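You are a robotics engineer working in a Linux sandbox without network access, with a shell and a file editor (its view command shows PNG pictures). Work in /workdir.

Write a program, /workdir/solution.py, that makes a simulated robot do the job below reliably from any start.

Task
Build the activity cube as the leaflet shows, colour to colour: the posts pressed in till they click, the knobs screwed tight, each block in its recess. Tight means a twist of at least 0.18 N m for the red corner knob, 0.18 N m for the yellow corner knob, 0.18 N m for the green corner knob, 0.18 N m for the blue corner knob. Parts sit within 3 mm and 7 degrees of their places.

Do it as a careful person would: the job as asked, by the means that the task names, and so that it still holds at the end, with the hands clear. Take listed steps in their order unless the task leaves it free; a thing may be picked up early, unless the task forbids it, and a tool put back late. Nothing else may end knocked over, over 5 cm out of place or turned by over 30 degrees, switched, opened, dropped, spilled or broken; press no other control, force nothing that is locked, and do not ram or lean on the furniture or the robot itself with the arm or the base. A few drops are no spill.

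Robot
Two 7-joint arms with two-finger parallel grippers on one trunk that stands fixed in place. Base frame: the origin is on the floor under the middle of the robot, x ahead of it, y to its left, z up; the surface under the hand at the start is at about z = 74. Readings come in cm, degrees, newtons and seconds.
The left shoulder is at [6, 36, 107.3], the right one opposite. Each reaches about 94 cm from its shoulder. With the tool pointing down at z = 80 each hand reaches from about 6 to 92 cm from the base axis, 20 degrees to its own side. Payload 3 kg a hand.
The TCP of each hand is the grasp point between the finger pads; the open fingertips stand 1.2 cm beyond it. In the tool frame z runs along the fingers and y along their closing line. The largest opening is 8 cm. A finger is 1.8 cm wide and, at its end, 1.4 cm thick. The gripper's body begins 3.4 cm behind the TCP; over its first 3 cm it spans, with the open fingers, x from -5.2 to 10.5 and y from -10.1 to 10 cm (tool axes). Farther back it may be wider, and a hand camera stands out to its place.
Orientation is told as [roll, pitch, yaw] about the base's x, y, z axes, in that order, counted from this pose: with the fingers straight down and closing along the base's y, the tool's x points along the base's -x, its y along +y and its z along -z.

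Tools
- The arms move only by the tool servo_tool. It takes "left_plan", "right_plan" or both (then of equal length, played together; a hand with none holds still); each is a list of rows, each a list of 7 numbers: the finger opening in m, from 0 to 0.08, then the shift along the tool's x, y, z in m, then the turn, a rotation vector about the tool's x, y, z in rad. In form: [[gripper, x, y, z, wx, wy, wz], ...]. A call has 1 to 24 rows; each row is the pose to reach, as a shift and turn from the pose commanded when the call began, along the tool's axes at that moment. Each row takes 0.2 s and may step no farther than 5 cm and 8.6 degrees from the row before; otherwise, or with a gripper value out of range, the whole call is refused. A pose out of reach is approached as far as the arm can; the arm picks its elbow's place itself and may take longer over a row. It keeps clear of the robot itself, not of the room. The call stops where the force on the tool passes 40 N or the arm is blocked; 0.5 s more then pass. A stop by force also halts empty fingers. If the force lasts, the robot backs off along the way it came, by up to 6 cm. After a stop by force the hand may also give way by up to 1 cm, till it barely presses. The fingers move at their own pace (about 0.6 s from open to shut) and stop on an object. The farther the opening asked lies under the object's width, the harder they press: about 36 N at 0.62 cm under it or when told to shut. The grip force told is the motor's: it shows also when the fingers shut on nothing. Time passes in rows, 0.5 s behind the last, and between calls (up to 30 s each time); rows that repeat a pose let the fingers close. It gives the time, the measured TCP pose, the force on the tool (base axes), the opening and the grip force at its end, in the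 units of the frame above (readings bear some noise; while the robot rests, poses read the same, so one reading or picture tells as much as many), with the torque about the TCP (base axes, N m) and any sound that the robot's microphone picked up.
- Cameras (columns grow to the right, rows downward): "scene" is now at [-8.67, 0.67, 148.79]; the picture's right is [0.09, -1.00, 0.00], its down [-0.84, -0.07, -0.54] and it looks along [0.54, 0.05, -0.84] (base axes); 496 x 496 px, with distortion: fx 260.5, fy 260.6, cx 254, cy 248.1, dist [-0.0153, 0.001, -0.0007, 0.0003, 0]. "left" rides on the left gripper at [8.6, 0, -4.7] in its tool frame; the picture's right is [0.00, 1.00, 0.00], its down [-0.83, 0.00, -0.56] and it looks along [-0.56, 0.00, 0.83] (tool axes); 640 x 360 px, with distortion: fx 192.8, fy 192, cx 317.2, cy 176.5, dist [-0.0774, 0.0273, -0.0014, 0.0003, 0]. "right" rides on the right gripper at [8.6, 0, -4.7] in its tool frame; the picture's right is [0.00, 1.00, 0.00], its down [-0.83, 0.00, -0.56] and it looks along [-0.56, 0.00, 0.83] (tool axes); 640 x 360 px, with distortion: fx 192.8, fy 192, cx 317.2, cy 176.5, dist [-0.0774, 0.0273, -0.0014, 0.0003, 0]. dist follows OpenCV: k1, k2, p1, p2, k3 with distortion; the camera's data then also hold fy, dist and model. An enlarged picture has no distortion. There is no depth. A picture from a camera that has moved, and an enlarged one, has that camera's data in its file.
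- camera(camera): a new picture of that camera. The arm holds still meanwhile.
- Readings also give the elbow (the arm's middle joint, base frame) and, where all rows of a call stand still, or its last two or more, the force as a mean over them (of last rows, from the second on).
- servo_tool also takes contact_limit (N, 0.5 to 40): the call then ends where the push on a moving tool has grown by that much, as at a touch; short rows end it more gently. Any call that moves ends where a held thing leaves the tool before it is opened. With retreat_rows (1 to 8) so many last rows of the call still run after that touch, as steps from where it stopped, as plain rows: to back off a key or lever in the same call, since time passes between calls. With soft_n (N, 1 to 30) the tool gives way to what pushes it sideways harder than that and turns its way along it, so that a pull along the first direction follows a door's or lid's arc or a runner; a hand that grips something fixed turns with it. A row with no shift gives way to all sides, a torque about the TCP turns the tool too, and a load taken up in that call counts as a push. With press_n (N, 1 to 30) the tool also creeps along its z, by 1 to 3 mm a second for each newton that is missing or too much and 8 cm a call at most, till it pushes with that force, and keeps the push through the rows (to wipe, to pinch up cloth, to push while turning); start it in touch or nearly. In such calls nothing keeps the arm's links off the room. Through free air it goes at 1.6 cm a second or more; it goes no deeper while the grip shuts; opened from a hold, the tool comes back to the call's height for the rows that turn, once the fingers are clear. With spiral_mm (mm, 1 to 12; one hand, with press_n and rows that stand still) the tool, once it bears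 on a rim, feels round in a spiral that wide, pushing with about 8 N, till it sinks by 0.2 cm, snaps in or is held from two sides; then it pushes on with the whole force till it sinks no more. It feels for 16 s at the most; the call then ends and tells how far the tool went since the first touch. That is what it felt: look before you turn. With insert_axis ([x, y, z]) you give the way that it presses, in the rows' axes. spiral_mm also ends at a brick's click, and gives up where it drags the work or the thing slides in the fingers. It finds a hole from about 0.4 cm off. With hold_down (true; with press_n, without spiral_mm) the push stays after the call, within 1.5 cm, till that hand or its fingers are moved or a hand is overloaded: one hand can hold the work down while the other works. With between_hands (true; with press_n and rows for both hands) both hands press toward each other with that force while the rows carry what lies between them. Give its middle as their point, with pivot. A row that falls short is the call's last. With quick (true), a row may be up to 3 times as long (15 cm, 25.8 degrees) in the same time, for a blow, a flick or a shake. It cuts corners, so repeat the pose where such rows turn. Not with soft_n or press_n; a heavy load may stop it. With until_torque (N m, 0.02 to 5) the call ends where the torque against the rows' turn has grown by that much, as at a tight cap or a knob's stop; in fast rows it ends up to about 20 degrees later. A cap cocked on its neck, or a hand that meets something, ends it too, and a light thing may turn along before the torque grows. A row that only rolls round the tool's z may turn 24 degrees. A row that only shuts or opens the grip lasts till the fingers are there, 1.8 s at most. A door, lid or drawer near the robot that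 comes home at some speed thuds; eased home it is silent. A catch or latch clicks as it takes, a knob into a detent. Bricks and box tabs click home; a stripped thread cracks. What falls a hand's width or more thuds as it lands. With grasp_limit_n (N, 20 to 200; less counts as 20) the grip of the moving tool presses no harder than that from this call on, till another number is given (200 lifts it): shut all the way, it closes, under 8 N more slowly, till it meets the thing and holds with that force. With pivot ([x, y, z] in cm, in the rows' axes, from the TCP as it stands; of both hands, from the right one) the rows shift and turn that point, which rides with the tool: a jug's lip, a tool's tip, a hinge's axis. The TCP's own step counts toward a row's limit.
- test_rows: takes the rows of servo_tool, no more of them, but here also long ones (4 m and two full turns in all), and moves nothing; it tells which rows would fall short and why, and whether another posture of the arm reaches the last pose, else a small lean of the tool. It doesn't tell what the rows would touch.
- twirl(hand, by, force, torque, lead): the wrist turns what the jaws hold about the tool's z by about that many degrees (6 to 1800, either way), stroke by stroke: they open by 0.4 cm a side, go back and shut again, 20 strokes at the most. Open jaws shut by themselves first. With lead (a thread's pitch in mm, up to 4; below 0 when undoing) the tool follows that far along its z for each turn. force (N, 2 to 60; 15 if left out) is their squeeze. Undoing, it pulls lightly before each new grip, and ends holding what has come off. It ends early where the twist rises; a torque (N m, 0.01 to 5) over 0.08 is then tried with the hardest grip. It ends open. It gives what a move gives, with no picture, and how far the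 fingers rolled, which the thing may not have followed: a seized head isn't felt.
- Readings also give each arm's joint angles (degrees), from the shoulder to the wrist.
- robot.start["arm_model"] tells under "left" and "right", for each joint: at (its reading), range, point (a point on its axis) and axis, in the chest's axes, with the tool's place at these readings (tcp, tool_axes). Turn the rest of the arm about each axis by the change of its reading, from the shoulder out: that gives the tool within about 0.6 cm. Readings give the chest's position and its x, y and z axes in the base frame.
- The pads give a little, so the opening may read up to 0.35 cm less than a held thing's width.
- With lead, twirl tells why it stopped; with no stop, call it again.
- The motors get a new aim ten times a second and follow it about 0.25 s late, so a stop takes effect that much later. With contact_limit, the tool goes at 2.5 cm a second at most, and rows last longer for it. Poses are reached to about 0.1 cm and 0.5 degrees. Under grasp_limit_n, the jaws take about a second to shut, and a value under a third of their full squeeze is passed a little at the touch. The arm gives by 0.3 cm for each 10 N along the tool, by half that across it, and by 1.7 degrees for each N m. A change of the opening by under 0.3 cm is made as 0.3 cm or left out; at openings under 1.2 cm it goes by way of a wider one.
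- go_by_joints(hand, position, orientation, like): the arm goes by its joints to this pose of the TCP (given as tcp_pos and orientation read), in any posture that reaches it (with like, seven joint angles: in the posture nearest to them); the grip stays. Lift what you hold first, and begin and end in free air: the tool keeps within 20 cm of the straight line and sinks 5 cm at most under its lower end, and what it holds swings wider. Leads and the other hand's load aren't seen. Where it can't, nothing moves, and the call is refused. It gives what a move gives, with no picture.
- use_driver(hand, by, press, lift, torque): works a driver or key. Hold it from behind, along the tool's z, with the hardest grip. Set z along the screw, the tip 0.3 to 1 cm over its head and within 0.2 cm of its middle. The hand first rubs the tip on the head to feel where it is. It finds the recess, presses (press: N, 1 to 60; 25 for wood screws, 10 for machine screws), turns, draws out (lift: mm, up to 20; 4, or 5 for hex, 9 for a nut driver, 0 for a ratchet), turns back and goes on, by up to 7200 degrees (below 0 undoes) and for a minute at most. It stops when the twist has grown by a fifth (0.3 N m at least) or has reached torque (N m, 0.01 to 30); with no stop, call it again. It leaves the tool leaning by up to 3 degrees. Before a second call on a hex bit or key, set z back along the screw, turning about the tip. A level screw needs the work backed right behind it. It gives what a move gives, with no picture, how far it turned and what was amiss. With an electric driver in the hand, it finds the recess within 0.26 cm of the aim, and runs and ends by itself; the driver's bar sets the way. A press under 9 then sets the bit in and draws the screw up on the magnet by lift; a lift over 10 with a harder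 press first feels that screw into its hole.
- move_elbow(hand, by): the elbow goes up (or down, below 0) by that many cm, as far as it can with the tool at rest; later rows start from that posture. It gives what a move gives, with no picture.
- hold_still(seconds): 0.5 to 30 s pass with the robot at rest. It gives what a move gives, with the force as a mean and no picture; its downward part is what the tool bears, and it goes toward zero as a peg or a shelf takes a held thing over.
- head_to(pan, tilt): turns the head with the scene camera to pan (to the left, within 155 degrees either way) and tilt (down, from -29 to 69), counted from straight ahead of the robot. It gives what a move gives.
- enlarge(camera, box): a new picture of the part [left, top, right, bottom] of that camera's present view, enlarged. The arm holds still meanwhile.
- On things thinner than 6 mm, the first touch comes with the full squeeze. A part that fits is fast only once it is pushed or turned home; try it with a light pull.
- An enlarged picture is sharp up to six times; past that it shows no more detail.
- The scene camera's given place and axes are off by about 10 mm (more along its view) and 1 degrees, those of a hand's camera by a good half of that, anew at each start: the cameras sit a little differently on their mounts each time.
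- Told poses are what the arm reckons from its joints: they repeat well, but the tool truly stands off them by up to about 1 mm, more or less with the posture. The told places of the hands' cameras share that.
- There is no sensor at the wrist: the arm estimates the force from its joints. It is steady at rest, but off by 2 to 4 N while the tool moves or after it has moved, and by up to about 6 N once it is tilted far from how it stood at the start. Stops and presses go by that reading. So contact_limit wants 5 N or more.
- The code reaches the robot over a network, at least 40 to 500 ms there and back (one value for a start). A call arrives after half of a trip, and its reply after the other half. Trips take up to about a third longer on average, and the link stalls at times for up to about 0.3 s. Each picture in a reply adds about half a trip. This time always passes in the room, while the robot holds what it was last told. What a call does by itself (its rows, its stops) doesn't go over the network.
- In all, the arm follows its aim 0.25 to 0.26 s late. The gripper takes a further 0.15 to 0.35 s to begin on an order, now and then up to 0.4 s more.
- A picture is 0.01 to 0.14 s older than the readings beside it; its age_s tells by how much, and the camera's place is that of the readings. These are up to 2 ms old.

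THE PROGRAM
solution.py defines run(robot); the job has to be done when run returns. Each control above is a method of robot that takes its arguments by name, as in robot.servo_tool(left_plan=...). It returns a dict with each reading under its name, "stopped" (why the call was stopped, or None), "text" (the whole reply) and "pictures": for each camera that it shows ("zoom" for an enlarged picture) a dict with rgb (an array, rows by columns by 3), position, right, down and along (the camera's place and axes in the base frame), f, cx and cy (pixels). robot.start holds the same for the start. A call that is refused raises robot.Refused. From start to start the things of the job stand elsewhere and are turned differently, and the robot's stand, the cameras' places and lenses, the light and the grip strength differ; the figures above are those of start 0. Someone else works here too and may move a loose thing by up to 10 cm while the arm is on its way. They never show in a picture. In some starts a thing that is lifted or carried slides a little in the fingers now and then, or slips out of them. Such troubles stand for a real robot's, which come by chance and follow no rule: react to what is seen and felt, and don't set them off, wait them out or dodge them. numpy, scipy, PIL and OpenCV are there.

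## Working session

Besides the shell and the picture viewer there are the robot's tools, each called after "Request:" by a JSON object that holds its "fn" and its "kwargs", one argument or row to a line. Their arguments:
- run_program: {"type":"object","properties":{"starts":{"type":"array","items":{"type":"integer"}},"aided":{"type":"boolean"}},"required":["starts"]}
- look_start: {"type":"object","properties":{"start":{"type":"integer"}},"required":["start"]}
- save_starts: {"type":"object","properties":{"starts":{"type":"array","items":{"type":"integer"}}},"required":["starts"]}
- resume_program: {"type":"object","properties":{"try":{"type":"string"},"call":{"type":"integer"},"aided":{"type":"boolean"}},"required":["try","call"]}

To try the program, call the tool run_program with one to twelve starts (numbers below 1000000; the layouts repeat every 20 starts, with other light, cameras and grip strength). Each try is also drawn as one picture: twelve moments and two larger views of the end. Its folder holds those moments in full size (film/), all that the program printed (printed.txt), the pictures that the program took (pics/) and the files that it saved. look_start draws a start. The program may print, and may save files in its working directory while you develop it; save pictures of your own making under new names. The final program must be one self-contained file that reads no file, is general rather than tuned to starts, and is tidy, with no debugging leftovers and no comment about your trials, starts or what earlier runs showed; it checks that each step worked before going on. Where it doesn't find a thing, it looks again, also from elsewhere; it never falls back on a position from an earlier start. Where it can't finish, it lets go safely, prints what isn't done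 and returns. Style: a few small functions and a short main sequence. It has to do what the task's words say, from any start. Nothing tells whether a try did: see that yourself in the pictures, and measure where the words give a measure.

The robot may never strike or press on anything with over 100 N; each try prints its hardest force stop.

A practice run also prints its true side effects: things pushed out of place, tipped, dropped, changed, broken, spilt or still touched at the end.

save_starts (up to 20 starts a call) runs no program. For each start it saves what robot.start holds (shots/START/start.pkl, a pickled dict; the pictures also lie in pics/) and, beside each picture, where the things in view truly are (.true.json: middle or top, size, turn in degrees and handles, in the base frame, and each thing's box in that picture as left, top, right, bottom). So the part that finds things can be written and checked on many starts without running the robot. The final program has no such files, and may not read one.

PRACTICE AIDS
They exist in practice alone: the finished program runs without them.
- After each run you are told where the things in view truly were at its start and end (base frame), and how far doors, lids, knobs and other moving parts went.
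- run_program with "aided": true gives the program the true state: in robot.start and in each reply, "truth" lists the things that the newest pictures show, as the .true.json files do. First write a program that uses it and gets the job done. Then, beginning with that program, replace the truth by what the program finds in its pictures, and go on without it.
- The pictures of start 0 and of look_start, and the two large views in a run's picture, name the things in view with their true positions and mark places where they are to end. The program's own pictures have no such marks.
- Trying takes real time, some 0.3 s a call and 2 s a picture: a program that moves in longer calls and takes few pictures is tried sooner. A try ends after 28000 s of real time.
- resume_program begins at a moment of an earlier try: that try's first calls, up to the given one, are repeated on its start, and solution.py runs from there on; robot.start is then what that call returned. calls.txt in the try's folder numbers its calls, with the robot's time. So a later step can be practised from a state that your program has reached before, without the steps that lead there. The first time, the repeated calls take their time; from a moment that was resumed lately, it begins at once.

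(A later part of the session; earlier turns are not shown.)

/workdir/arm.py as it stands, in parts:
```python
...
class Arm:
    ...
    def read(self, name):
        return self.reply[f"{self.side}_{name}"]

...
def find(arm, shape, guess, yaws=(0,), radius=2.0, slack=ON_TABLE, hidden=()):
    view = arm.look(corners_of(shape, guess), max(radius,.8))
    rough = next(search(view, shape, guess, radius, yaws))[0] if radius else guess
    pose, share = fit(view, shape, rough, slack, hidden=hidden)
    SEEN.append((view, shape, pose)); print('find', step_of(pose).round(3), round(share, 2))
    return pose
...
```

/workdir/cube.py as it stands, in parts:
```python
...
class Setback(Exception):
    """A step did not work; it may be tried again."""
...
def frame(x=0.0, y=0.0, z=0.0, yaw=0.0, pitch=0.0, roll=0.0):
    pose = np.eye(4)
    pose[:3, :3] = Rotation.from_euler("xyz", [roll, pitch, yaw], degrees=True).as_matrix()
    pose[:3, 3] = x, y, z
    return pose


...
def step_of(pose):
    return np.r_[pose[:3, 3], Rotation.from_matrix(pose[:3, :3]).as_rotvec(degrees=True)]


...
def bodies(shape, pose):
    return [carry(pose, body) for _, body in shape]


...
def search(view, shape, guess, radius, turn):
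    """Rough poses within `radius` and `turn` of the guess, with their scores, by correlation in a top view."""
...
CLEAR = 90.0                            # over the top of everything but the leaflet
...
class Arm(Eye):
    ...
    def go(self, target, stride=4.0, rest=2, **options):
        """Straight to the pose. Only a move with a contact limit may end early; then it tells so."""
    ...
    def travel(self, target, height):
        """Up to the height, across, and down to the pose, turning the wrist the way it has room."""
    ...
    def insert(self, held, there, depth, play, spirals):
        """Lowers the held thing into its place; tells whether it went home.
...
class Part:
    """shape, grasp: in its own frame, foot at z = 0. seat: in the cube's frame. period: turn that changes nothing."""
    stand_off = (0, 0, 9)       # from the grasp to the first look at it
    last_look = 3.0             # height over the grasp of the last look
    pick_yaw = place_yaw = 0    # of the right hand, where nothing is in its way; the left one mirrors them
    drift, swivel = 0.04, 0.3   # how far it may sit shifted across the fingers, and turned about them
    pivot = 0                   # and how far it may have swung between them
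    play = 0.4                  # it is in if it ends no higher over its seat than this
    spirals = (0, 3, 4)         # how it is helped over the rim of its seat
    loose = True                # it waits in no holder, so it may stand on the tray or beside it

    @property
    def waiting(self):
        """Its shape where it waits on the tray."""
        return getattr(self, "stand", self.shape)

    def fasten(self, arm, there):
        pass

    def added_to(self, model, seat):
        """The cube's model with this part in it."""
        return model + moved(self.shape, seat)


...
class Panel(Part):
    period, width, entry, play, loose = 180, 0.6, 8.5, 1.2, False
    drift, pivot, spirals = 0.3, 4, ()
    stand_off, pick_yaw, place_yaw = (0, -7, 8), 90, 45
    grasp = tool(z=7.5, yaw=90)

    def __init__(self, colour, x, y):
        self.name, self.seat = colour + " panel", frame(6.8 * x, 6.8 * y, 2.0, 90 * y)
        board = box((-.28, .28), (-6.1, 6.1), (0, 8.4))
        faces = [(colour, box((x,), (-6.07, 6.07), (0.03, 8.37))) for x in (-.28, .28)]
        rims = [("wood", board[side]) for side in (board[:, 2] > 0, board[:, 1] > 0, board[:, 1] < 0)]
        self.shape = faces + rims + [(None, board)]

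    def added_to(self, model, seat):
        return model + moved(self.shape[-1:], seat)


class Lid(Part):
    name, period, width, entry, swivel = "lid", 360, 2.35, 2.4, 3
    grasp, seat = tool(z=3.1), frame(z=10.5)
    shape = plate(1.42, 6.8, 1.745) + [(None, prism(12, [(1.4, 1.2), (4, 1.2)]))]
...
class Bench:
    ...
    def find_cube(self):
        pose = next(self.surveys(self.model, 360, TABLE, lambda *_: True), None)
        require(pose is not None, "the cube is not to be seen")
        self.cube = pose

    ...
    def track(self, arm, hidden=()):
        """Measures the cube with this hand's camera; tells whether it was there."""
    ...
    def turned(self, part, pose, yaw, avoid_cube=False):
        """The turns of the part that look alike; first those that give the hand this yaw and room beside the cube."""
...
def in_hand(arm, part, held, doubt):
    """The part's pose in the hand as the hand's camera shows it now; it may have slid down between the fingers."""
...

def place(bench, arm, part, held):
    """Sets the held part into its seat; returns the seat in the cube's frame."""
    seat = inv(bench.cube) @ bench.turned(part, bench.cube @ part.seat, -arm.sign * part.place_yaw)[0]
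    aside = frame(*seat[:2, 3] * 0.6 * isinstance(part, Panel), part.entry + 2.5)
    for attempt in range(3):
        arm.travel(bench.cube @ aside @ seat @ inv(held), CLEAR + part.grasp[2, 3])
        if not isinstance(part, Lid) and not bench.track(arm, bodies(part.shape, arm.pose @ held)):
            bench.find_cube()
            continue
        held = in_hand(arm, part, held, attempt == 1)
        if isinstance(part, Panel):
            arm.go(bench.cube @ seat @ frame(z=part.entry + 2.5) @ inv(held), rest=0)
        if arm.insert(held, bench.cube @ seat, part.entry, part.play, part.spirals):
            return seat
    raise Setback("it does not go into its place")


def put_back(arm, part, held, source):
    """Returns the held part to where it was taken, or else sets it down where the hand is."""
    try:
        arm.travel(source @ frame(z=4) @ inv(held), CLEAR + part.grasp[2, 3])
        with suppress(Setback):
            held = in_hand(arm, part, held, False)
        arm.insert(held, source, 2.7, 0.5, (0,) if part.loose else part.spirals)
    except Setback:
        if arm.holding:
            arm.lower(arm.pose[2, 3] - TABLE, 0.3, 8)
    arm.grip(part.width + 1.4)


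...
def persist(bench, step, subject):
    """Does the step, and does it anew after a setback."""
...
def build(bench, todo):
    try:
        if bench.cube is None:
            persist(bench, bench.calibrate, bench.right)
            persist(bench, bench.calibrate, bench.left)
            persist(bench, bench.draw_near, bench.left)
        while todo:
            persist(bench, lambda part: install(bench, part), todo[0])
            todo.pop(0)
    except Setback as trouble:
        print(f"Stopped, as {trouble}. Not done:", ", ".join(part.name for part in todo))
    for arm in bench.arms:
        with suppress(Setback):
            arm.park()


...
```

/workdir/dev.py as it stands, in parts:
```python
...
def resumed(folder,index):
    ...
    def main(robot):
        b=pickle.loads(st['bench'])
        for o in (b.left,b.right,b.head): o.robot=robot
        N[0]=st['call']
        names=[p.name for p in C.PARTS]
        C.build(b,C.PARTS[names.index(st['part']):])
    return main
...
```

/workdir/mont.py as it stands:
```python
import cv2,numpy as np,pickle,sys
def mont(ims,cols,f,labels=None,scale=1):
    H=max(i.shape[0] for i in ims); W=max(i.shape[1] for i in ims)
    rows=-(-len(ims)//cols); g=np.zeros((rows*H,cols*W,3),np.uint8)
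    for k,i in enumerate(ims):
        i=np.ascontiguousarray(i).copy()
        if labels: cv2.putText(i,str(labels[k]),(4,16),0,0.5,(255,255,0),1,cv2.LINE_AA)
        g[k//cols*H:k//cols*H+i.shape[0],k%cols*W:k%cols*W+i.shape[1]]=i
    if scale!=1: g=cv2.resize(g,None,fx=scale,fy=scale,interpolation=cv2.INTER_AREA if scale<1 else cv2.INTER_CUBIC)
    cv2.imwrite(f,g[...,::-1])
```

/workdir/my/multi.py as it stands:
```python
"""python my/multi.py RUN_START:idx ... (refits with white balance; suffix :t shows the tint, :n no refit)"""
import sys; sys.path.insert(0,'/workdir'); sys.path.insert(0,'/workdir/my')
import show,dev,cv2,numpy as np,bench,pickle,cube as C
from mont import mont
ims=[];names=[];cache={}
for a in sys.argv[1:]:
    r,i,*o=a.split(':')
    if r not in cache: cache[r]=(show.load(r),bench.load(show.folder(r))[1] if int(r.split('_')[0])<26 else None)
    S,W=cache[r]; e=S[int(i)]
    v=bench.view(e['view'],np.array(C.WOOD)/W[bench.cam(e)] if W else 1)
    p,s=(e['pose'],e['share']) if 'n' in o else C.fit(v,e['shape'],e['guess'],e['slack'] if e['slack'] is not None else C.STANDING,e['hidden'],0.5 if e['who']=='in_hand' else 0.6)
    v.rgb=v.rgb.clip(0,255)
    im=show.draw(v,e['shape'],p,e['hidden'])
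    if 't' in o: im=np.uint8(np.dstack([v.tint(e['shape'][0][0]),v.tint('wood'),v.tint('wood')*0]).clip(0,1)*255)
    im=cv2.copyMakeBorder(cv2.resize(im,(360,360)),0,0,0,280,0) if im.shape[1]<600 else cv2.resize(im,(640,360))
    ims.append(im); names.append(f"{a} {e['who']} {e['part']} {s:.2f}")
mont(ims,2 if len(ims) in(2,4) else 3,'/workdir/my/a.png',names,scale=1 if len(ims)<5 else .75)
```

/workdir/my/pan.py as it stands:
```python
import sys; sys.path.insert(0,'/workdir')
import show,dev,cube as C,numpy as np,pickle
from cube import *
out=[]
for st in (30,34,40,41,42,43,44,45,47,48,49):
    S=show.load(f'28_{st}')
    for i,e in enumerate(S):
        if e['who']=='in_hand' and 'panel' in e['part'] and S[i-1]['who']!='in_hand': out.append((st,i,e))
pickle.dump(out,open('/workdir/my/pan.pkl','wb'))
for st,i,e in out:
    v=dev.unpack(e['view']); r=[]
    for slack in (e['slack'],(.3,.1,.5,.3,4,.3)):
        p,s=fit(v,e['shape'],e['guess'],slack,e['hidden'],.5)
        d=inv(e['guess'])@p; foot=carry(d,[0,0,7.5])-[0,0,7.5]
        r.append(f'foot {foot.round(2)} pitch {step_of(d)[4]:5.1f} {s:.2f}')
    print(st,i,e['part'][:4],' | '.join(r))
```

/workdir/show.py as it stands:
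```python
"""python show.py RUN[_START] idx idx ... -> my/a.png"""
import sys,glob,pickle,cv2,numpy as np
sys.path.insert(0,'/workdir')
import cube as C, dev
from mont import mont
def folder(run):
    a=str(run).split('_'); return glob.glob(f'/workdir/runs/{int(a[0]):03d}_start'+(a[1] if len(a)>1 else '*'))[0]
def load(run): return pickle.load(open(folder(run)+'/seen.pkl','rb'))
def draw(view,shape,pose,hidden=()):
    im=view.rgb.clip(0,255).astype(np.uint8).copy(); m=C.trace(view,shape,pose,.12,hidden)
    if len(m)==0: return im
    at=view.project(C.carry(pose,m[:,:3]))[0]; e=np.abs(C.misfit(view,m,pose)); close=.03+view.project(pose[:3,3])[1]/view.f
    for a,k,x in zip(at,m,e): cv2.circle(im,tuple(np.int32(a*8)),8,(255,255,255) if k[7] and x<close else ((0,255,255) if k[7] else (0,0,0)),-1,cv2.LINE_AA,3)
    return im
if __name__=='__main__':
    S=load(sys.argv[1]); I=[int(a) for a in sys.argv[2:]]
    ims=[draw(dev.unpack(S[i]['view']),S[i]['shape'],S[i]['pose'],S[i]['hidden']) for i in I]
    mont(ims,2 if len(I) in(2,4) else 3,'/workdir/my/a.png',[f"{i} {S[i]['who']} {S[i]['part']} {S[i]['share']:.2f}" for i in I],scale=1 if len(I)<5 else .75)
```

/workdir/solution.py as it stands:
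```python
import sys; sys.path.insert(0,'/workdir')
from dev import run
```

```bash
cd /workdir; for d in runs/025_* runs/028_*; do echo -n "$d: "; python - $d <<'P'
import sys,re
L=open(sys.argv[1]+'/log.txt').read().split('\n'); part=''; out=[]
for l in L:
    m=re.match(r' *(\d+) =  (.*) call (\d+)',l)
    if m: part=m.group(2); continue
    if 'panel' not in part: continue
    if "'press_n': 8" in l: out.append('P' if 'spiral' not in l else 'S')
    if '=  held' in l: out.append('['+part[:2]+' '+' '.join(re.search(r'\[(.*)\]',l).group(1).split()[0:5:2]))
    if '=  insert' in l: out.append(('ok' if 'True' in l else 'NO')+']')
print(' '.join(out))
P
done; python my/pan.py
```

```text
runs/025_start30: [pi 0.05 0.11 -0. ok] [te 0.06 0.06 0. ok] [pu 0.07 0.11 -0. ok] [or 0.01 0.13 0. ok]
runs/025_start31: [pi -0.01 0.09 -0. ok] [te 0.05 0.15 0. ok] [pu 0.06 0.11 -0. ok] [or 0.05 0.14 -0. ok]
runs/025_start32: [pi -0.03 -0.1 0. ok] [te -0.04 -0.07 -0. ok] [pu -0.02 -0.02 -0. ok] [or -0.02 -0.17 0. ok]
runs/025_start33: [pi -0.01 0.11 0. ok] [te -0.01 0.08 0. ok] [pu -0. 0.11 -0. ok] [or -0.03 0.14 -0. ok]
runs/025_start34: [pi -0. 0.06 -0. ok] [te 0. 0.07 0. ok] [pu 0.01 0.08 -0. ok] [or -0.03 0.02 -0. ok]
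runs/025_start35: [pi -0.02 -0.28 -0. ok] [te -0.02 0.05 0. ok] [pu -0.03 0.05 0. ok] [or -0.02 0.08 -0. ok]
runs/025_start36: [pi 0.05 0.07 0. ok] [te 0.06 0.05 0. ok] [pu 0.06 0.07 -0. ok] [or 0.05 0.1 -0. ok]
runs/025_start37: [pi -0.01 0.08 0. ok] [te -0.01 0.09 -0. ok] [pu -0.02 0.07 -0. ok] [or -0.05 0.06 -0. ok]
runs/025_start38: [pi 0.02 0.05 0. ok] [te 0.03 0.04 -0. ok] [pu 0.02 0.05 -0. ok] [or -0.01 0.04 -0. ok]
runs/025_start39: [pi 0.06 0.06 0. ok] [te 0.06 0.06 -0. ok] [pu 0.06 0.1 -0. ok] [or 0.05 0.04 0. ok]
runs/028_start30: [pi 0.06 0.11 0. ok] [te 0.06 0.1 0. ok] [pu 0.07 0.13 0. ok] [or 0.04 0.1 -0. ok]
runs/028_start34: [pi 0. 0.13 0. ok] [te -0. 0.07 -0. ok] [pu 0.01 0.09 0. ok] [or -0. 0.05 -0. ok]
runs/028_start40: [pi -0.01 0.08 -0. ok] [te 0.01 0.09 -0. ok] [pu -0.01 0.07 -0. ok] [or -0.03 0.08 -0. ok]
runs/028_start41: [pi -0.02 -0.14 0. ok] [te -0.03 -0.08 -0. ok] [pu -0.04 -0.2 0. ok] [or -0.02 -0.15 0. ok]
runs/028_start42: [pi -0.03 0.03 0. ok] [te -0.05 0.1 0. ok] [pu -0.02 0.39 -0. P S NO] [pu -0.23 0.3 -4.8 ok] [or -0.02 0.01 -0. ok]
runs/028_start43: [pi 0.04 0.13 -0. P S NO] [pi 0.15 -0.43 3.56 P S NO] P S NO] [pi 0. 0.3 0. P S NO] P S NO]
runs/028_start44: [pi -0.05 0.03 -0. ok] [te -0.03 -0.02 0. ok] [pu -0.05 0.04 0. ok] [or -0.02 0.02 -0. ok]
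runs/028_start45: [pi -0.01 -0. -0. ok] [te -0.01 0.05 -0. ok] [pu 0.02 0.13 -0. ok] [or -0.02 0.08 0. ok]
runs/028_start46: 
runs/028_start47: [pi 0.05 0.12 -0. ok] [te 0.05 0.19 -0. ok]
runs/028_start48: [pi 0.06 0.1 -0. ok] [te 0.07 0.05 0. ok] [pu 0.05 0.04 -0. ok] [or 0.06 0.06 0. ok]
runs/028_start49: [pi -0.05 0.08 -0. ok] [te -0.04 0.05 -0. ok] [pu -0.05 0.11 -0. ok] [or -0.04 0.11 0. ok]
30 51 pink foot [0.07 0.14 0.11] pitch  -0.0 0.89 | foot [0.11 0.14 0.06] pitch   0.6 0.88
30 64 teal foot [0.06 0.15 0.1 ] pitch  -0.0 1.00 | foot [0.07 0.15 0.1 ] pitch  -0.2 1.00
30 75 purp foot [0.07 0.16 0.13] pitch   0.0 1.00 | foot [0.09 0.16 0.12] pitch  -0.1 1.00
30 86 oran foot [0.04 0.14 0.1 ] pitch   0.0 0.87 | foot [0.07 0.14 0.04] pitch   0.7 0.88
34 42 pink foot [ 0.01 -0.03  0.13] pitch  -0.0 0.97 | foot [ 0.01 -0.02  0.14] pitch   0.2 0.97
34 54 teal foot [-0.    0.    0.07] pitch  -0.0 0.82 | foot [0.   0.   0.06] pitch   0.2 0.82
34 65 purp foot [ 0.01 -0.01  0.09] pitch   0.0 0.82 | foot [ 0.02 -0.01  0.11] pitch   0.4 0.82
34 76 oran foot [-0.   -0.01  0.06] pitch  -0.0 0.72 | foot [-0.01 -0.01  0.06] pitch   0.0 0.71
40 53 pink foot [-0.01  0.01  0.08] pitch  -0.0 0.91 | foot [-0.02  0.01  0.09] pitch  -0.0 0.91
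40 67 teal foot [0.01 0.03 0.09] pitch  -0.0 0.92 | foot [0.02 0.03 0.06] pitch   0.4 0.91
40 78 purp foot [-0.01  0.02  0.07] pitch  -0.0 0.91 | foot [-0.01  0.02  0.06] pitch   0.2 0.91
40 89 oran foot [-0.03  0.01  0.08] pitch  -0.0 0.98 | foot [-0.05  0.01  0.09] pitch  -0.0 0.98
41 62 pink foot [-0.02  0.05 -0.15] pitch   0.0 0.86 | foot [-0.04  0.05 -0.1 ] pitch  -0.3 0.85
41 86 teal foot [-0.03  0.06 -0.08] pitch  -0.0 1.00 | foot [-0.06  0.05  0.  ] pitch  -0.2 1.00
41 108 purp foot [-0.03  0.05 -0.19] pitch   0.0 0.97 | foot [-0.08  0.04 -0.06] pitch  -0.2 0.96
41 130 oran foot [-0.02  0.06 -0.15] pitch   0.0 0.88 | foot [-0.05  0.06 -0.08] pitch  -0.4 0.88
42 52 pink foot [-0.03 -0.05  0.03] pitch   0.0 0.77 | foot [-0.12 -0.06  0.03] pitch   0.5 0.88
42 64 teal foot [-0.05 -0.04  0.1 ] pitch   0.0 0.99 | foot [-0.06 -0.04  0.08] pitch   0.4 0.99
42 89 purp foot [-0.02 -0.04  0.39] pitch  -0.0 0.82 | foot [-0.24 -0.06  0.48] pitch  -0.1 1.00
42 94 purp foot [-0.86 -0.02  0.28] pitch  -4.8 1.00 | foot [-0.88 -0.02  0.32] pitch  -5.4 1.00
42 105 oran foot [-0.02 -0.04  0.02] pitch   0.0 0.74 | foot [-0.14 -0.05  0.04] pitch   0.3 0.87
43 41 pink foot [0.04 0.03 0.13] pitch   0.0 0.85 | foot [0.19 0.02 0.03] pitch   0.7 0.98
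43 46 pink foot [ 0.59  0.   -0.45] pitch   3.4 0.61 | foot [ 1.38 -0.01 -0.28] pitch   9.8 0.93
43 51 pink foot [ 0.    0.12 -0.37] pitch   0.0 0.27 | foot [ 0.75  0.11 -0.33] pitch   4.1 0.30
43 189 pink foot [0.   0.07 0.31] pitch   0.0 0.53 | foot [ 1.63  0.03 -0.72] pitch   7.6 0.97
43 198 pink foot [ 0.22  0.16 -0.14] pitch   1.1 0.16 | foot [ 0.69  0.15 -0.27] pitch   4.3 0.16
44 48 pink foot [-0.05 -0.06  0.03] pitch  -0.0 0.90 | foot [-0.07 -0.06  0.04] pitch   0.1 0.89
44 62 teal foot [-0.03 -0.05 -0.02] pitch  -0.0 0.81 | foot [-0.16 -0.05  0.06] pitch  -0.6 0.94
44 74 purp foot [-0.06 -0.06  0.05] pitch  -0.0 0.91 | foot [-0.07 -0.06  0.05] pitch   0.2 0.90
44 85 oran foot [-0.02 -0.07  0.03] pitch  -0.0 0.86 | foot [-0.14 -0.06  0.07] pitch  -0.2 0.99
45 45 pink foot [-0.01 -0.02 -0.  ] pitch  -0.0 0.87 | foot [-0.02 -0.02  0.01] pitch  -0.1 0.87
45 57 teal foot [-0.01  0.02  0.05] pitch  -0.0 0.89 | foot [-0.01  0.02  0.05] pitch  -0.0 0.89
45 68 purp foot [ 0.02 -0.01  0.13] pitch   0.0 0.89 | foot [ 0.06 -0.01  0.06] pitch   0.8 0.90
45 79 oran foot [-0.02 -0.    0.08] pitch  -0.0 1.00 | foot [-0.03 -0.    0.08] pitch   0.0 1.00
47 40 pink foot [0.05 0.07 0.12] pitch  -0.0 0.96 | foot [0.12 0.07 0.09] pitch   0.1 0.97
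47 53 teal foot [0.05 0.07 0.19] pitch  -0.0 0.95 | foot [0.12 0.07 0.15] pitch   0.1 0.96
48 57 pink foot [0.06 0.08 0.1 ] pitch   0.0 0.81 | foot [0.1  0.08 0.08] pitch   0.1 0.76
48 69 teal foot [0.06 0.1  0.06] pitch   0.0 0.97 | foot [0.11 0.1  0.05] pitch  -0.1 0.97
48 103 purp foot [0.05 0.09 0.05] pitch  -0.0 0.99 | foot [0.06 0.09 0.07] pitch  -0.4 0.99
48 125 oran foot [0.06 0.09 0.06] pitch   0.0 0.93 | foot [0.09 0.08 0.03] pitch   0.2 0.92
49 51 pink foot [-0.05 -0.01  0.08] pitch  -0.0 0.96 | foot [-0.1  -0.01  0.1 ] pitch  -0.0 0.97
49 63 teal foot [-0.04 -0.    0.05] pitch  -0.0 0.91 | foot [-0.12  0.    0.11] pitch  -0.4 0.91
49 85 purp foot [-0.05 -0.    0.11] pitch   0.0 0.92 | foot [-0.07 -0.    0.11] pitch   0.1 0.92
49 119 oran foot [-0.04 -0.01  0.11] pitch   0.0 0.99 | foot [-0.04 -0.01  0.09] pitch   0.5 0.99
```

```bash
cd /workdir; python my/multi.py 32_55:127:n 32_55:129:n 32_55:126:n 32_55:128:n
```

```text
(no output)
```

View /workdir/my/a.png

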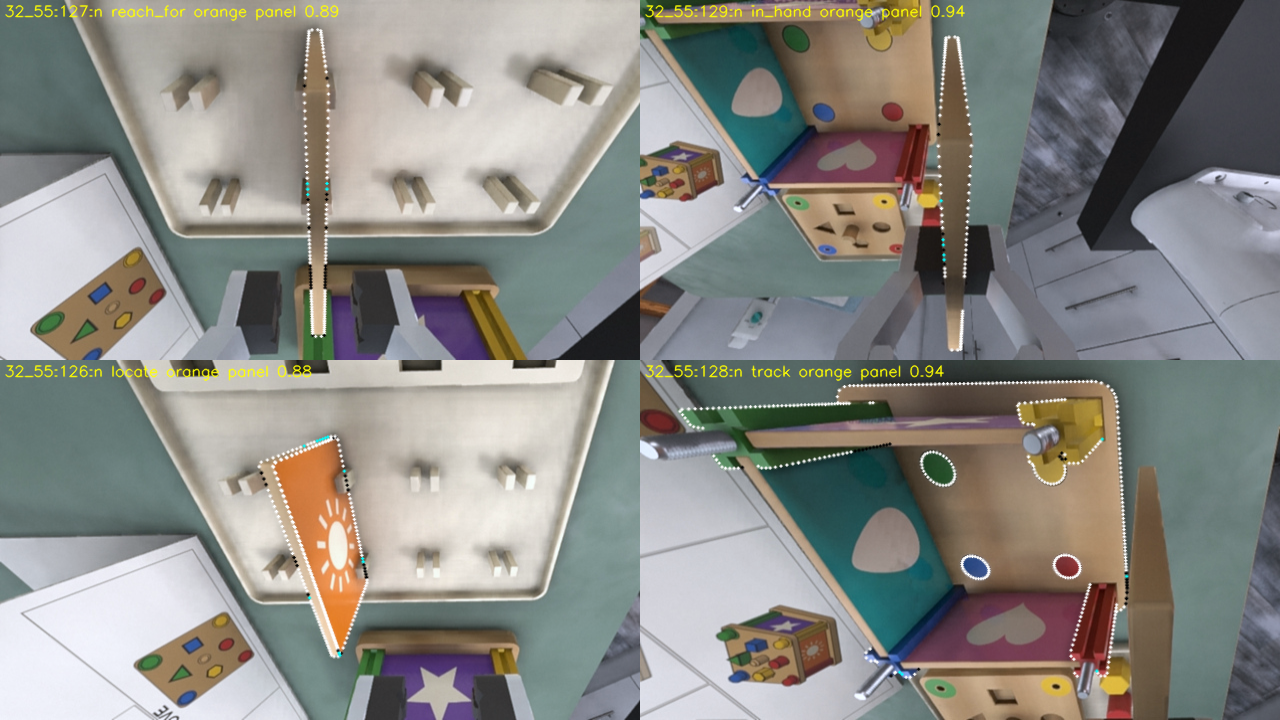

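```bash
cd /workdir
for d in runs/01[0-9]_* runs/02[0-8]_* runs/032_*; do [ -f $d/log.txt ] && python - $d <<'P'
import sys,re
L=open(sys.argv[1]+'/log.txt').read().split('\n'); part=''
for i,l in enumerate(L):
    m=re.match(r' *(\d+) =  (.*) call (\d+)',l)
    if m: part=m.group(2); continue
    if 'slipped out' in l:
        k=max(j for j in range(i) if 'left the tool' in L[j] or j==0)
        prev=[x for x in L[:k] if ' servo ' in x][-1]
        print(sys.argv[1][5:],part,'|',re.sub(r' +',' ',prev)[:48],'->',re.sub(r' +',' ',L[k])[:40],L[k][L[k].find('stopped'):][:22])
P
done
```

```text
020_start6 orange panel |  475 r servo [60.83, -24.88, 84.87] [-0.1, 0.3,  ->  476 ! r servo [60.89, -24.93, 94.58] [- stopped in row 4 (righ
025_start34 green post |  151 r servo [48.53, -28.33, 83.48] [-0.3, 0.2,  ->  152 ! r servo [48.54, -28.33, 87.63] [- stopped in row 7 (righ
028_start42 purple panel |  358 r servo [45.09, -14.21, 81.88] [0.0, -0.1,  ->  361 ! r servo [45.09, -14.23, 97.52] [- stopped in row 11 (rig
028_start46 red post |  264 r servo [54.85, -35.25, 83.46] [0.3, 0.1, 0 ->  266 ! r servo [54.89, -35.21, 92.5] [0. stopped in row 7 (righ
028_start47 purple panel |  393 r servo [52.07, -21.32, 81.87] [0.0, -0.3,  ->  395 ! r servo [51.99, -21.26, 91.94] [0 stopped in row 8 (righ
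028_start47 purple panel |  419 r servo [52.04, -21.35, 81.92] [0.0, -0.1,  ->  421 ! r servo [51.94, -21.38, 95.16] [- stopped in row 10 (rig
032_start51 red block | 1771 l servo [54.72, 28.06, 76.92] [0.1, 0.1, -8 -> 1774 ! l servo [54.7, 28.07, 92.59] [0.2 stopped in row 11 (lefTraceback (most recent call last):
  File "<stdin>", line 8, in <module>
IndexError: list index out of range
```

```bash
cd /workdir; cat drop.py; ls runs | tail -60 | tr '\n' ' '; cat runs/029_start*/printed.txt | head -80
```

```text
"""drop experiment: how do posts and panels land?"""
import sys,pickle; sys.path.insert(0,'/workdir')
import numpy as np, cube as C, dev
from cube import *
def truth(b,colour,kind):
    r=b.right.robot.enlarge(camera='scene',box=[250,130,430,310])
    return [t for t in r['truth'] if colour in t['name'] and kind in t['name']], r['pictures']['zoom']['rgb']
def main(robot):
    b=Bench(robot); a=b.right; b.left.park(); a.park()
    rng=np.random.default_rng(int(abs(a.robot.start['right_tcp_pos'][0]*1000+a.robot.start['left_tcp_pos'][1]*77)))
    T={t['name']:t for t in robot.enlarge(camera='scene',box=[250,130,430,310])['truth']}
    ims=[]
    for group in (PARTS[4:8],PARTS[:4]):
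        k=rng.integers(4)
        for i,p in enumerate(group):
            colour,kind=p.name.split()
            t=[t for n,t in T.items() if colour in n and kind in n]
            if not t: print('no',p.name); continue
            t=t[0]; down=False
            for n in range(4 if i>=k else 1):
                pose=frame(*t['centre'][:2],TRAY,t['yaw']+90); hand=pose@p.grasp
                a.opening=p.width+1.6; a.travel(frame(z=2.5)@hand,92); a.go(hand,0.8); a.grip(0)
                if abs(a.width-p.width)>.3: print('miss',p.name); down=True; break
                if i<k:
                    a.go(frame(z=15)@a.pose); a.go(tool(30,-85,97,yaw_of(a.pose))); a.grip(4); break
                rel=int(rng.integers(2,9))
                rows=[[0 if j<rel else (p.width+.5)/100,0,0,-.015*(j+1),0,0,0] for j in range(11)]
                a.call('servo_tool',right_plan=rows); a.opening=4; a.park()
                u,im=truth(b,colour,kind)
                if not u: print('lost',p.name); down=True; ims.append(im); break
                u=u[0]; print(p.name,'k',k,'rel',rel,np.round(np.subtract(u['centre'],t['centre']),1),u['yaw'],u['tilt'],u['foot_top_z'])
                if u['tilt']>8 or abs(u['centre'][2]-t['centre'][2])>.4: down=True; ims.append(im); break
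                t=u
            if down: break
    import cv2
    if ims: cv2.imwrite('fallen.png',np.hstack(ims)[...,::-1])
def run(robot): main(robot)
020_start6 020_start7 020_start8 021_start0 022_start0 023_start20 023_start21 023_start23 024_start20 024_start25 024_start28 024_start29 025_start30 025_start31 025_start32 025_start33 025_start34 025_start35 025_start36 025_start37 025_start38 025_start39 026_start35 027_start35 028_start30 028_start34 028_start40 028_start41 028_start42 028_start43 028_start44 028_start45 028_start46 028_start47 028_start48 028_start49 029_start0 029_start1 029_start2 029_start20 029_start21 029_start3 029_start4 029_start5 029_start6 029_start7 029_start8 029_start9 030_start21 031_start21 032_start50 032_start51 032_start52 032_start53 032_start54 032_start55 032_start56 032_start57 032_start58 032_start59 purple panel k 2 rel 6 [0.  0.2 0. ] -90.0 0 [74.4, 82.8]
purple panel k 2 rel 4 [-5.6  0.6 -3.1] -94.0 105 [74.0, 77.0]
no blue post
green post k 0 rel 6 [-6.3  0.  -4.3] -90.0 107 [73.3, 78.9]
teal panel k 1 rel 6 [-0.1  0.1  0. ] -90.0 0 [74.4, 82.8]
teal panel k 1 rel 3 [0.1 0.  0. ] -90.0 0 [74.4, 82.8]
teal panel k 1 rel 6 [ 0.  -0.2  0. ] -90.0 0 [74.4, 82.8]
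teal panel k 1 rel 2 [0.  0.1 0. ] -90.0 0 [74.4, 82.8]
purple panel k 1 rel 7 [0.2 1.7 1.5] -88.0 16 [74.4, 85.7]
no blue post
green post k 0 rel 4 [0. 0. 0.] -89.0 0 [74.4, 86.5]
green post k 0 rel 3 [0. 0. 0.] -90.0 0 [74.4, 86.5]
green post k 0 rel 7 [-6.9  1.3 -4.4] -107.0 104 [73.4, 78.6]
teal panel k 1 rel 7 [0. 0. 0.] -90.0 0 [74.4, 82.8]
teal panel k 1 rel 4 [-2.9 -0.1  1.1] -90.0 48 [76.6, 82.7]
no blue post
red post k 3 rel 6 [0.  0.  0.1] -90.0 0 [74.4, 86.5]
red post k 3 rel 8 [-0.1  0.  -0.1] -90.0 0 [74.4, 86.5]
red post k 3 rel 2 [0.1 0.  0. ] -90.0 0 [74.4, 86.5]
red post k 3 rel 4 [-0.1  0.   0. ] -90.0 0 [74.4, 86.5]
pink panel k 0 rel 3 [0. 0. 0.] -90.0 0 [74.4, 82.8]
pink panel k 0 rel 6 [-0.1  0.5  0. ] -90.0 0 [74.4, 82.8]
pink panel k 0 rel 5 [ 0.1 -0.1  0. ] -90.0 0 [74.4, 82.8]
pink panel k 0 rel 5 [0. 0. 0.] -90.0 0 [74.4, 82.8]
teal panel k 0 rel 6 [0. 0. 0.] -90.0 0 [74.4, 82.8]
teal panel k 0 rel 8 [0.  0.1 0. ] -90.0 0 [74.4, 82.8]
teal panel k 0 rel 5 [0. 0. 0.] -90.0 0 [74.4, 82.8]
teal panel k 0 rel 5 [0. 0. 0.] -90.0 0 [74.4, 82.8]
purple panel k 0 rel 8 [ 0.  -0.3  0. ] -90.0 0 [74.4, 82.8]
purple panel k 0 rel 4 [ 0.  -0.1  0. ] -90.0 0 [74.4, 82.8]
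purple panel k 0 rel 5 [0. 0. 0.] -90.0 0 [74.4, 82.8]
purple panel k 0 rel 4 [0.  0.1 0. ] -90.0 0 [74.4, 82.8]
orange panel k 0 rel 6 [ 0.  -0.4  0. ] -90.0 0 [74.4, 82.8]
orange panel k 0 rel 5 [ 0.  -0.1  0. ] -90.0 0 [74.4, 82.8]
orange panel k 0 rel 5 [ 0.2 -1.4  1.4] -92.0 15 [74.4, 85.7]
no blue post
red post k 3 rel 3 [0. 0. 0.] -90.0 0 [74.4, 86.5]
red post k 3 rel 8 [0. 0. 0.] -90.0 0 [74.4, 86.5]
red post k 3 rel 7 [ 0.  -0.1  0. ] -89.0 0 [74.4, 86.5]
red post k 3 rel 8 [-4.9  0.1 -3.3] -90.0 90 [76.0, 78.2]
purple panel k 2 rel 8 [0. 0. 0.] -90.0 0 [74.4, 82.8]
purple panel k 2 rel 8 [0. 0. 0.] -90.0 0 [74.4, 82.8]
purple panel k 2 rel 3 [0. 0. 0.] -89.0 0 [74.4, 82.8]
purple panel k 2 rel 6 [-0.2 -0.1  0. ] -89.0 0 [74.4, 82.8]
orange panel k 2 rel 5 [-0.1  0.3  0. ] -90.0 0 [74.4, 82.8]
orange panel k 2 rel 8 [ 4.2 -0.1 -1.3] -90.0 90 [77.0, 77.6]
no blue post
green post k 0 rel 3 [-0.1 -0.1  0. ] -90.0 0 [74.4, 86.5]
green post k 0 rel 4 [0.  0.1 0. ] -90.0 0 [74.4, 86.5]
green post k 0 rel 5 [0. 0. 0.] -90.0 0 [74.4, 86.5]
green post k 0 rel 3 [0. 0. 0.] -91.0 0 [74.4, 86.5]
yellow post k 0 rel 5 [-0.1  0.1  0. ] -90.0 0 [74.4, 86.5]
yellow post k 0 rel 7 [-3.   0.   0.1] -90.0 35 [74.9, 86.1]
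Traceback (most recent call last):
  File "/workdir/drop.py", line 37, in run
    def run(robot): main(robot)
                    ~~~~^^^^^^^
  File "/workdir/drop.py", line 25, in main
    a.go(frame(z=15)@a.pose); a.go(tool(30,-85,97,yaw_of(a.pose))); a.grip(4); break
    ~~~~^^^^^^^^^^^^^^^^^^^^
  File "/workdir/cube.py", line 458, in go
    require(not stopped or "contact_limit" in options, "the arm was stopped on its way: " + stopped)
    ~~~~~~~^^^^^^^^^^^^^^^^^^^^^^^^^^^^^^^^^^^^^^^^^^^^^^^^^^^^^^^^^^^^^^^^^^^^^^^^^^^^^^^^^^^^^^^^^
  File "/workdir/cube.py", line 23, in require
    raise Setback(trouble)
cube.Setback: the arm was stopped on its way: stopped in row 4 (right hand): the held thing left the tool; the commanded pose is now the measured one
orange panel k 3 rel 4 [0. 0. 0.] -90.0 0 [74.4, 82.8]
orange panel k 3 rel 2 [0. 0. 0.] -90.0 0 [74.4, 82.8]
orange panel k 3 rel 8 [-0.1  0.1  0. ] -90.0 0 [74.4, 82.8]
orange panel k 3 rel 6 [0. 0. 0.] -89.0 0 [74.4, 82.8]
no blue post
green post k 1 rel 4 [-0.1  0.   0. ] -90.0 0 [74.4, 86.5]
green post k 1 rel 7 [-0.1  0.   0. ] -91.0 0 [74.4, 86.5]
green post k 1 rel 8 [0.1 0.1 0. ] -90.0 0 [74.4, 86.5]
green post k 1 rel 4 [0. 0. 0.] -91.0 0 [74.4, 86.5]
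yellow post k 1 rel 2 [-0.1  0.   0.1] -90.0 0 [74.4, 86.5]
```

```bash
cd /workdir; python - <<'P'
s=open('cube.py').read()
s=s.replace('''    spirals = (0, 3, 4)         # how it is helped over the rim of its seat
''','''    spirals = (0, 3, 4)         # how it is helped over the rim of its seat
    tries = 3                   # how often it is offered to its seat before it is taken anew
''')
s=s.replace('''    def fasten(self, arm, there):
        pass

''','''    def trim(self, change, bumped):
        """How far to correct its place along the tool's x, after it was seen to have moved by `change` in the hand."""
        return 0

    def fasten(self, arm, there):
        pass

''',1)
s=s.replace('''    drift, pivot, spirals = 0.3, 4, ()
''','''    drift, pivot, spirals, tries = 0.3, 4, (), 5
''')
s=s.replace('''        self.shape = faces + rims + [(None, board)]

''','''        self.shape = faces + rims + [(None, board)]

    def trim(self, change, bumped):
        """Seen edge-on, a small shift is mostly the camera's error. An end that met a post has been swung up by it."""
        if bumped:
            return 0.1 * np.sign(change[4]) * (abs(change[4]) > 0.15)
        return -np.clip(0.65 * (change[0] + self.grasp[2, 3] * np.radians(change[4])), -0.11, 0.11)

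''')
a=s.index('def place(bench'); b=s.index('def put_back')
s=s[:a]+'''def hover(bench, arm, part, held, seat):
    """Brings the held part over its seat, a panel beside it, and measures the cube from there."""
    aside = frame(*seat[:2, 3] * 0.6 * isinstance(part, Panel), part.entry + 2.5)
    for _ in range(3):
        arm.travel(bench.cube @ aside @ seat @ inv(held), CLEAR + part.grasp[2, 3])
        if isinstance(part, Lid) or bench.track(arm, bodies(part.shape, arm.pose @ held)):
            return
        bench.find_cube()
    raise Setback("the cube cannot be made out")


def place(bench, arm, part, held):
    """Sets the held part into its seat; returns the seat in the cube's frame."""
    seat = inv(bench.cube) @ bench.turned(part, bench.cube @ part.seat, -arm.sign * part.place_yaw)[0]
    trim = np.eye(4)
    for attempt in range(part.tries):
        hover(bench, arm, part, held, seat)
        before, held = held, in_hand(arm, part, held, attempt == 1)
        trim[0, 3] += part.trim(step_of(held @ inv(before)), attempt > 0)
        if isinstance(part, Panel):
            arm.go(bench.cube @ seat @ frame(z=part.entry + 2.5) @ inv(trim @ held), rest=0)
        if arm.insert(trim @ held, bench.cube @ seat, part.entry, part.play, part.spirals):
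            return seat
    raise Setback("it does not go into its place")


'''+s[b:]
s=s.replace('''        if bench.cube is None:
            persist(bench, bench.calibrate, bench.right)
            persist(bench, bench.calibrate, bench.left)
            persist(bench, bench.draw_near, bench.left)
''','''        persist(bench, bench.calibrate, bench.right)
        persist(bench, bench.calibrate, bench.left)
        persist(bench, bench.draw_near, bench.left)
''')
open('cube.py','w').write(s)
d=open('dev.py').read()
d=d.replace('''        C.build(b,C.PARTS''','''        b.calibrate=b.draw_near=lambda a: None
        C.build(b,C.PARTS''')
open('dev.py','w').write(d)
P
python -c "import cube"; cp cube.py my/cube_v6.py; cp cube.py solution.py; tail -25 solution.py
```

```text
            print("Setback:", trouble)
            for arm in bench.arms:
                if not arm.parked:
                    arm.grip(min(8.0, arm.width + 1.4))
            if not attempts_left:
                raise


def build(bench, todo):
    try:
        persist(bench, bench.calibrate, bench.right)
        persist(bench, bench.calibrate, bench.left)
        persist(bench, bench.draw_near, bench.left)
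        while todo:
            persist(bench, lambda part: install(bench, part), todo[0])
            todo.pop(0)
    except Setback as trouble:
        print(f"Stopped, as {trouble}. Not done:", ", ".join(part.name for part in todo))
    for arm in bench.arms:
        with suppress(Setback):
            arm.park()


def run(robot):
    build(Bench(robot), list(PARTS))
```

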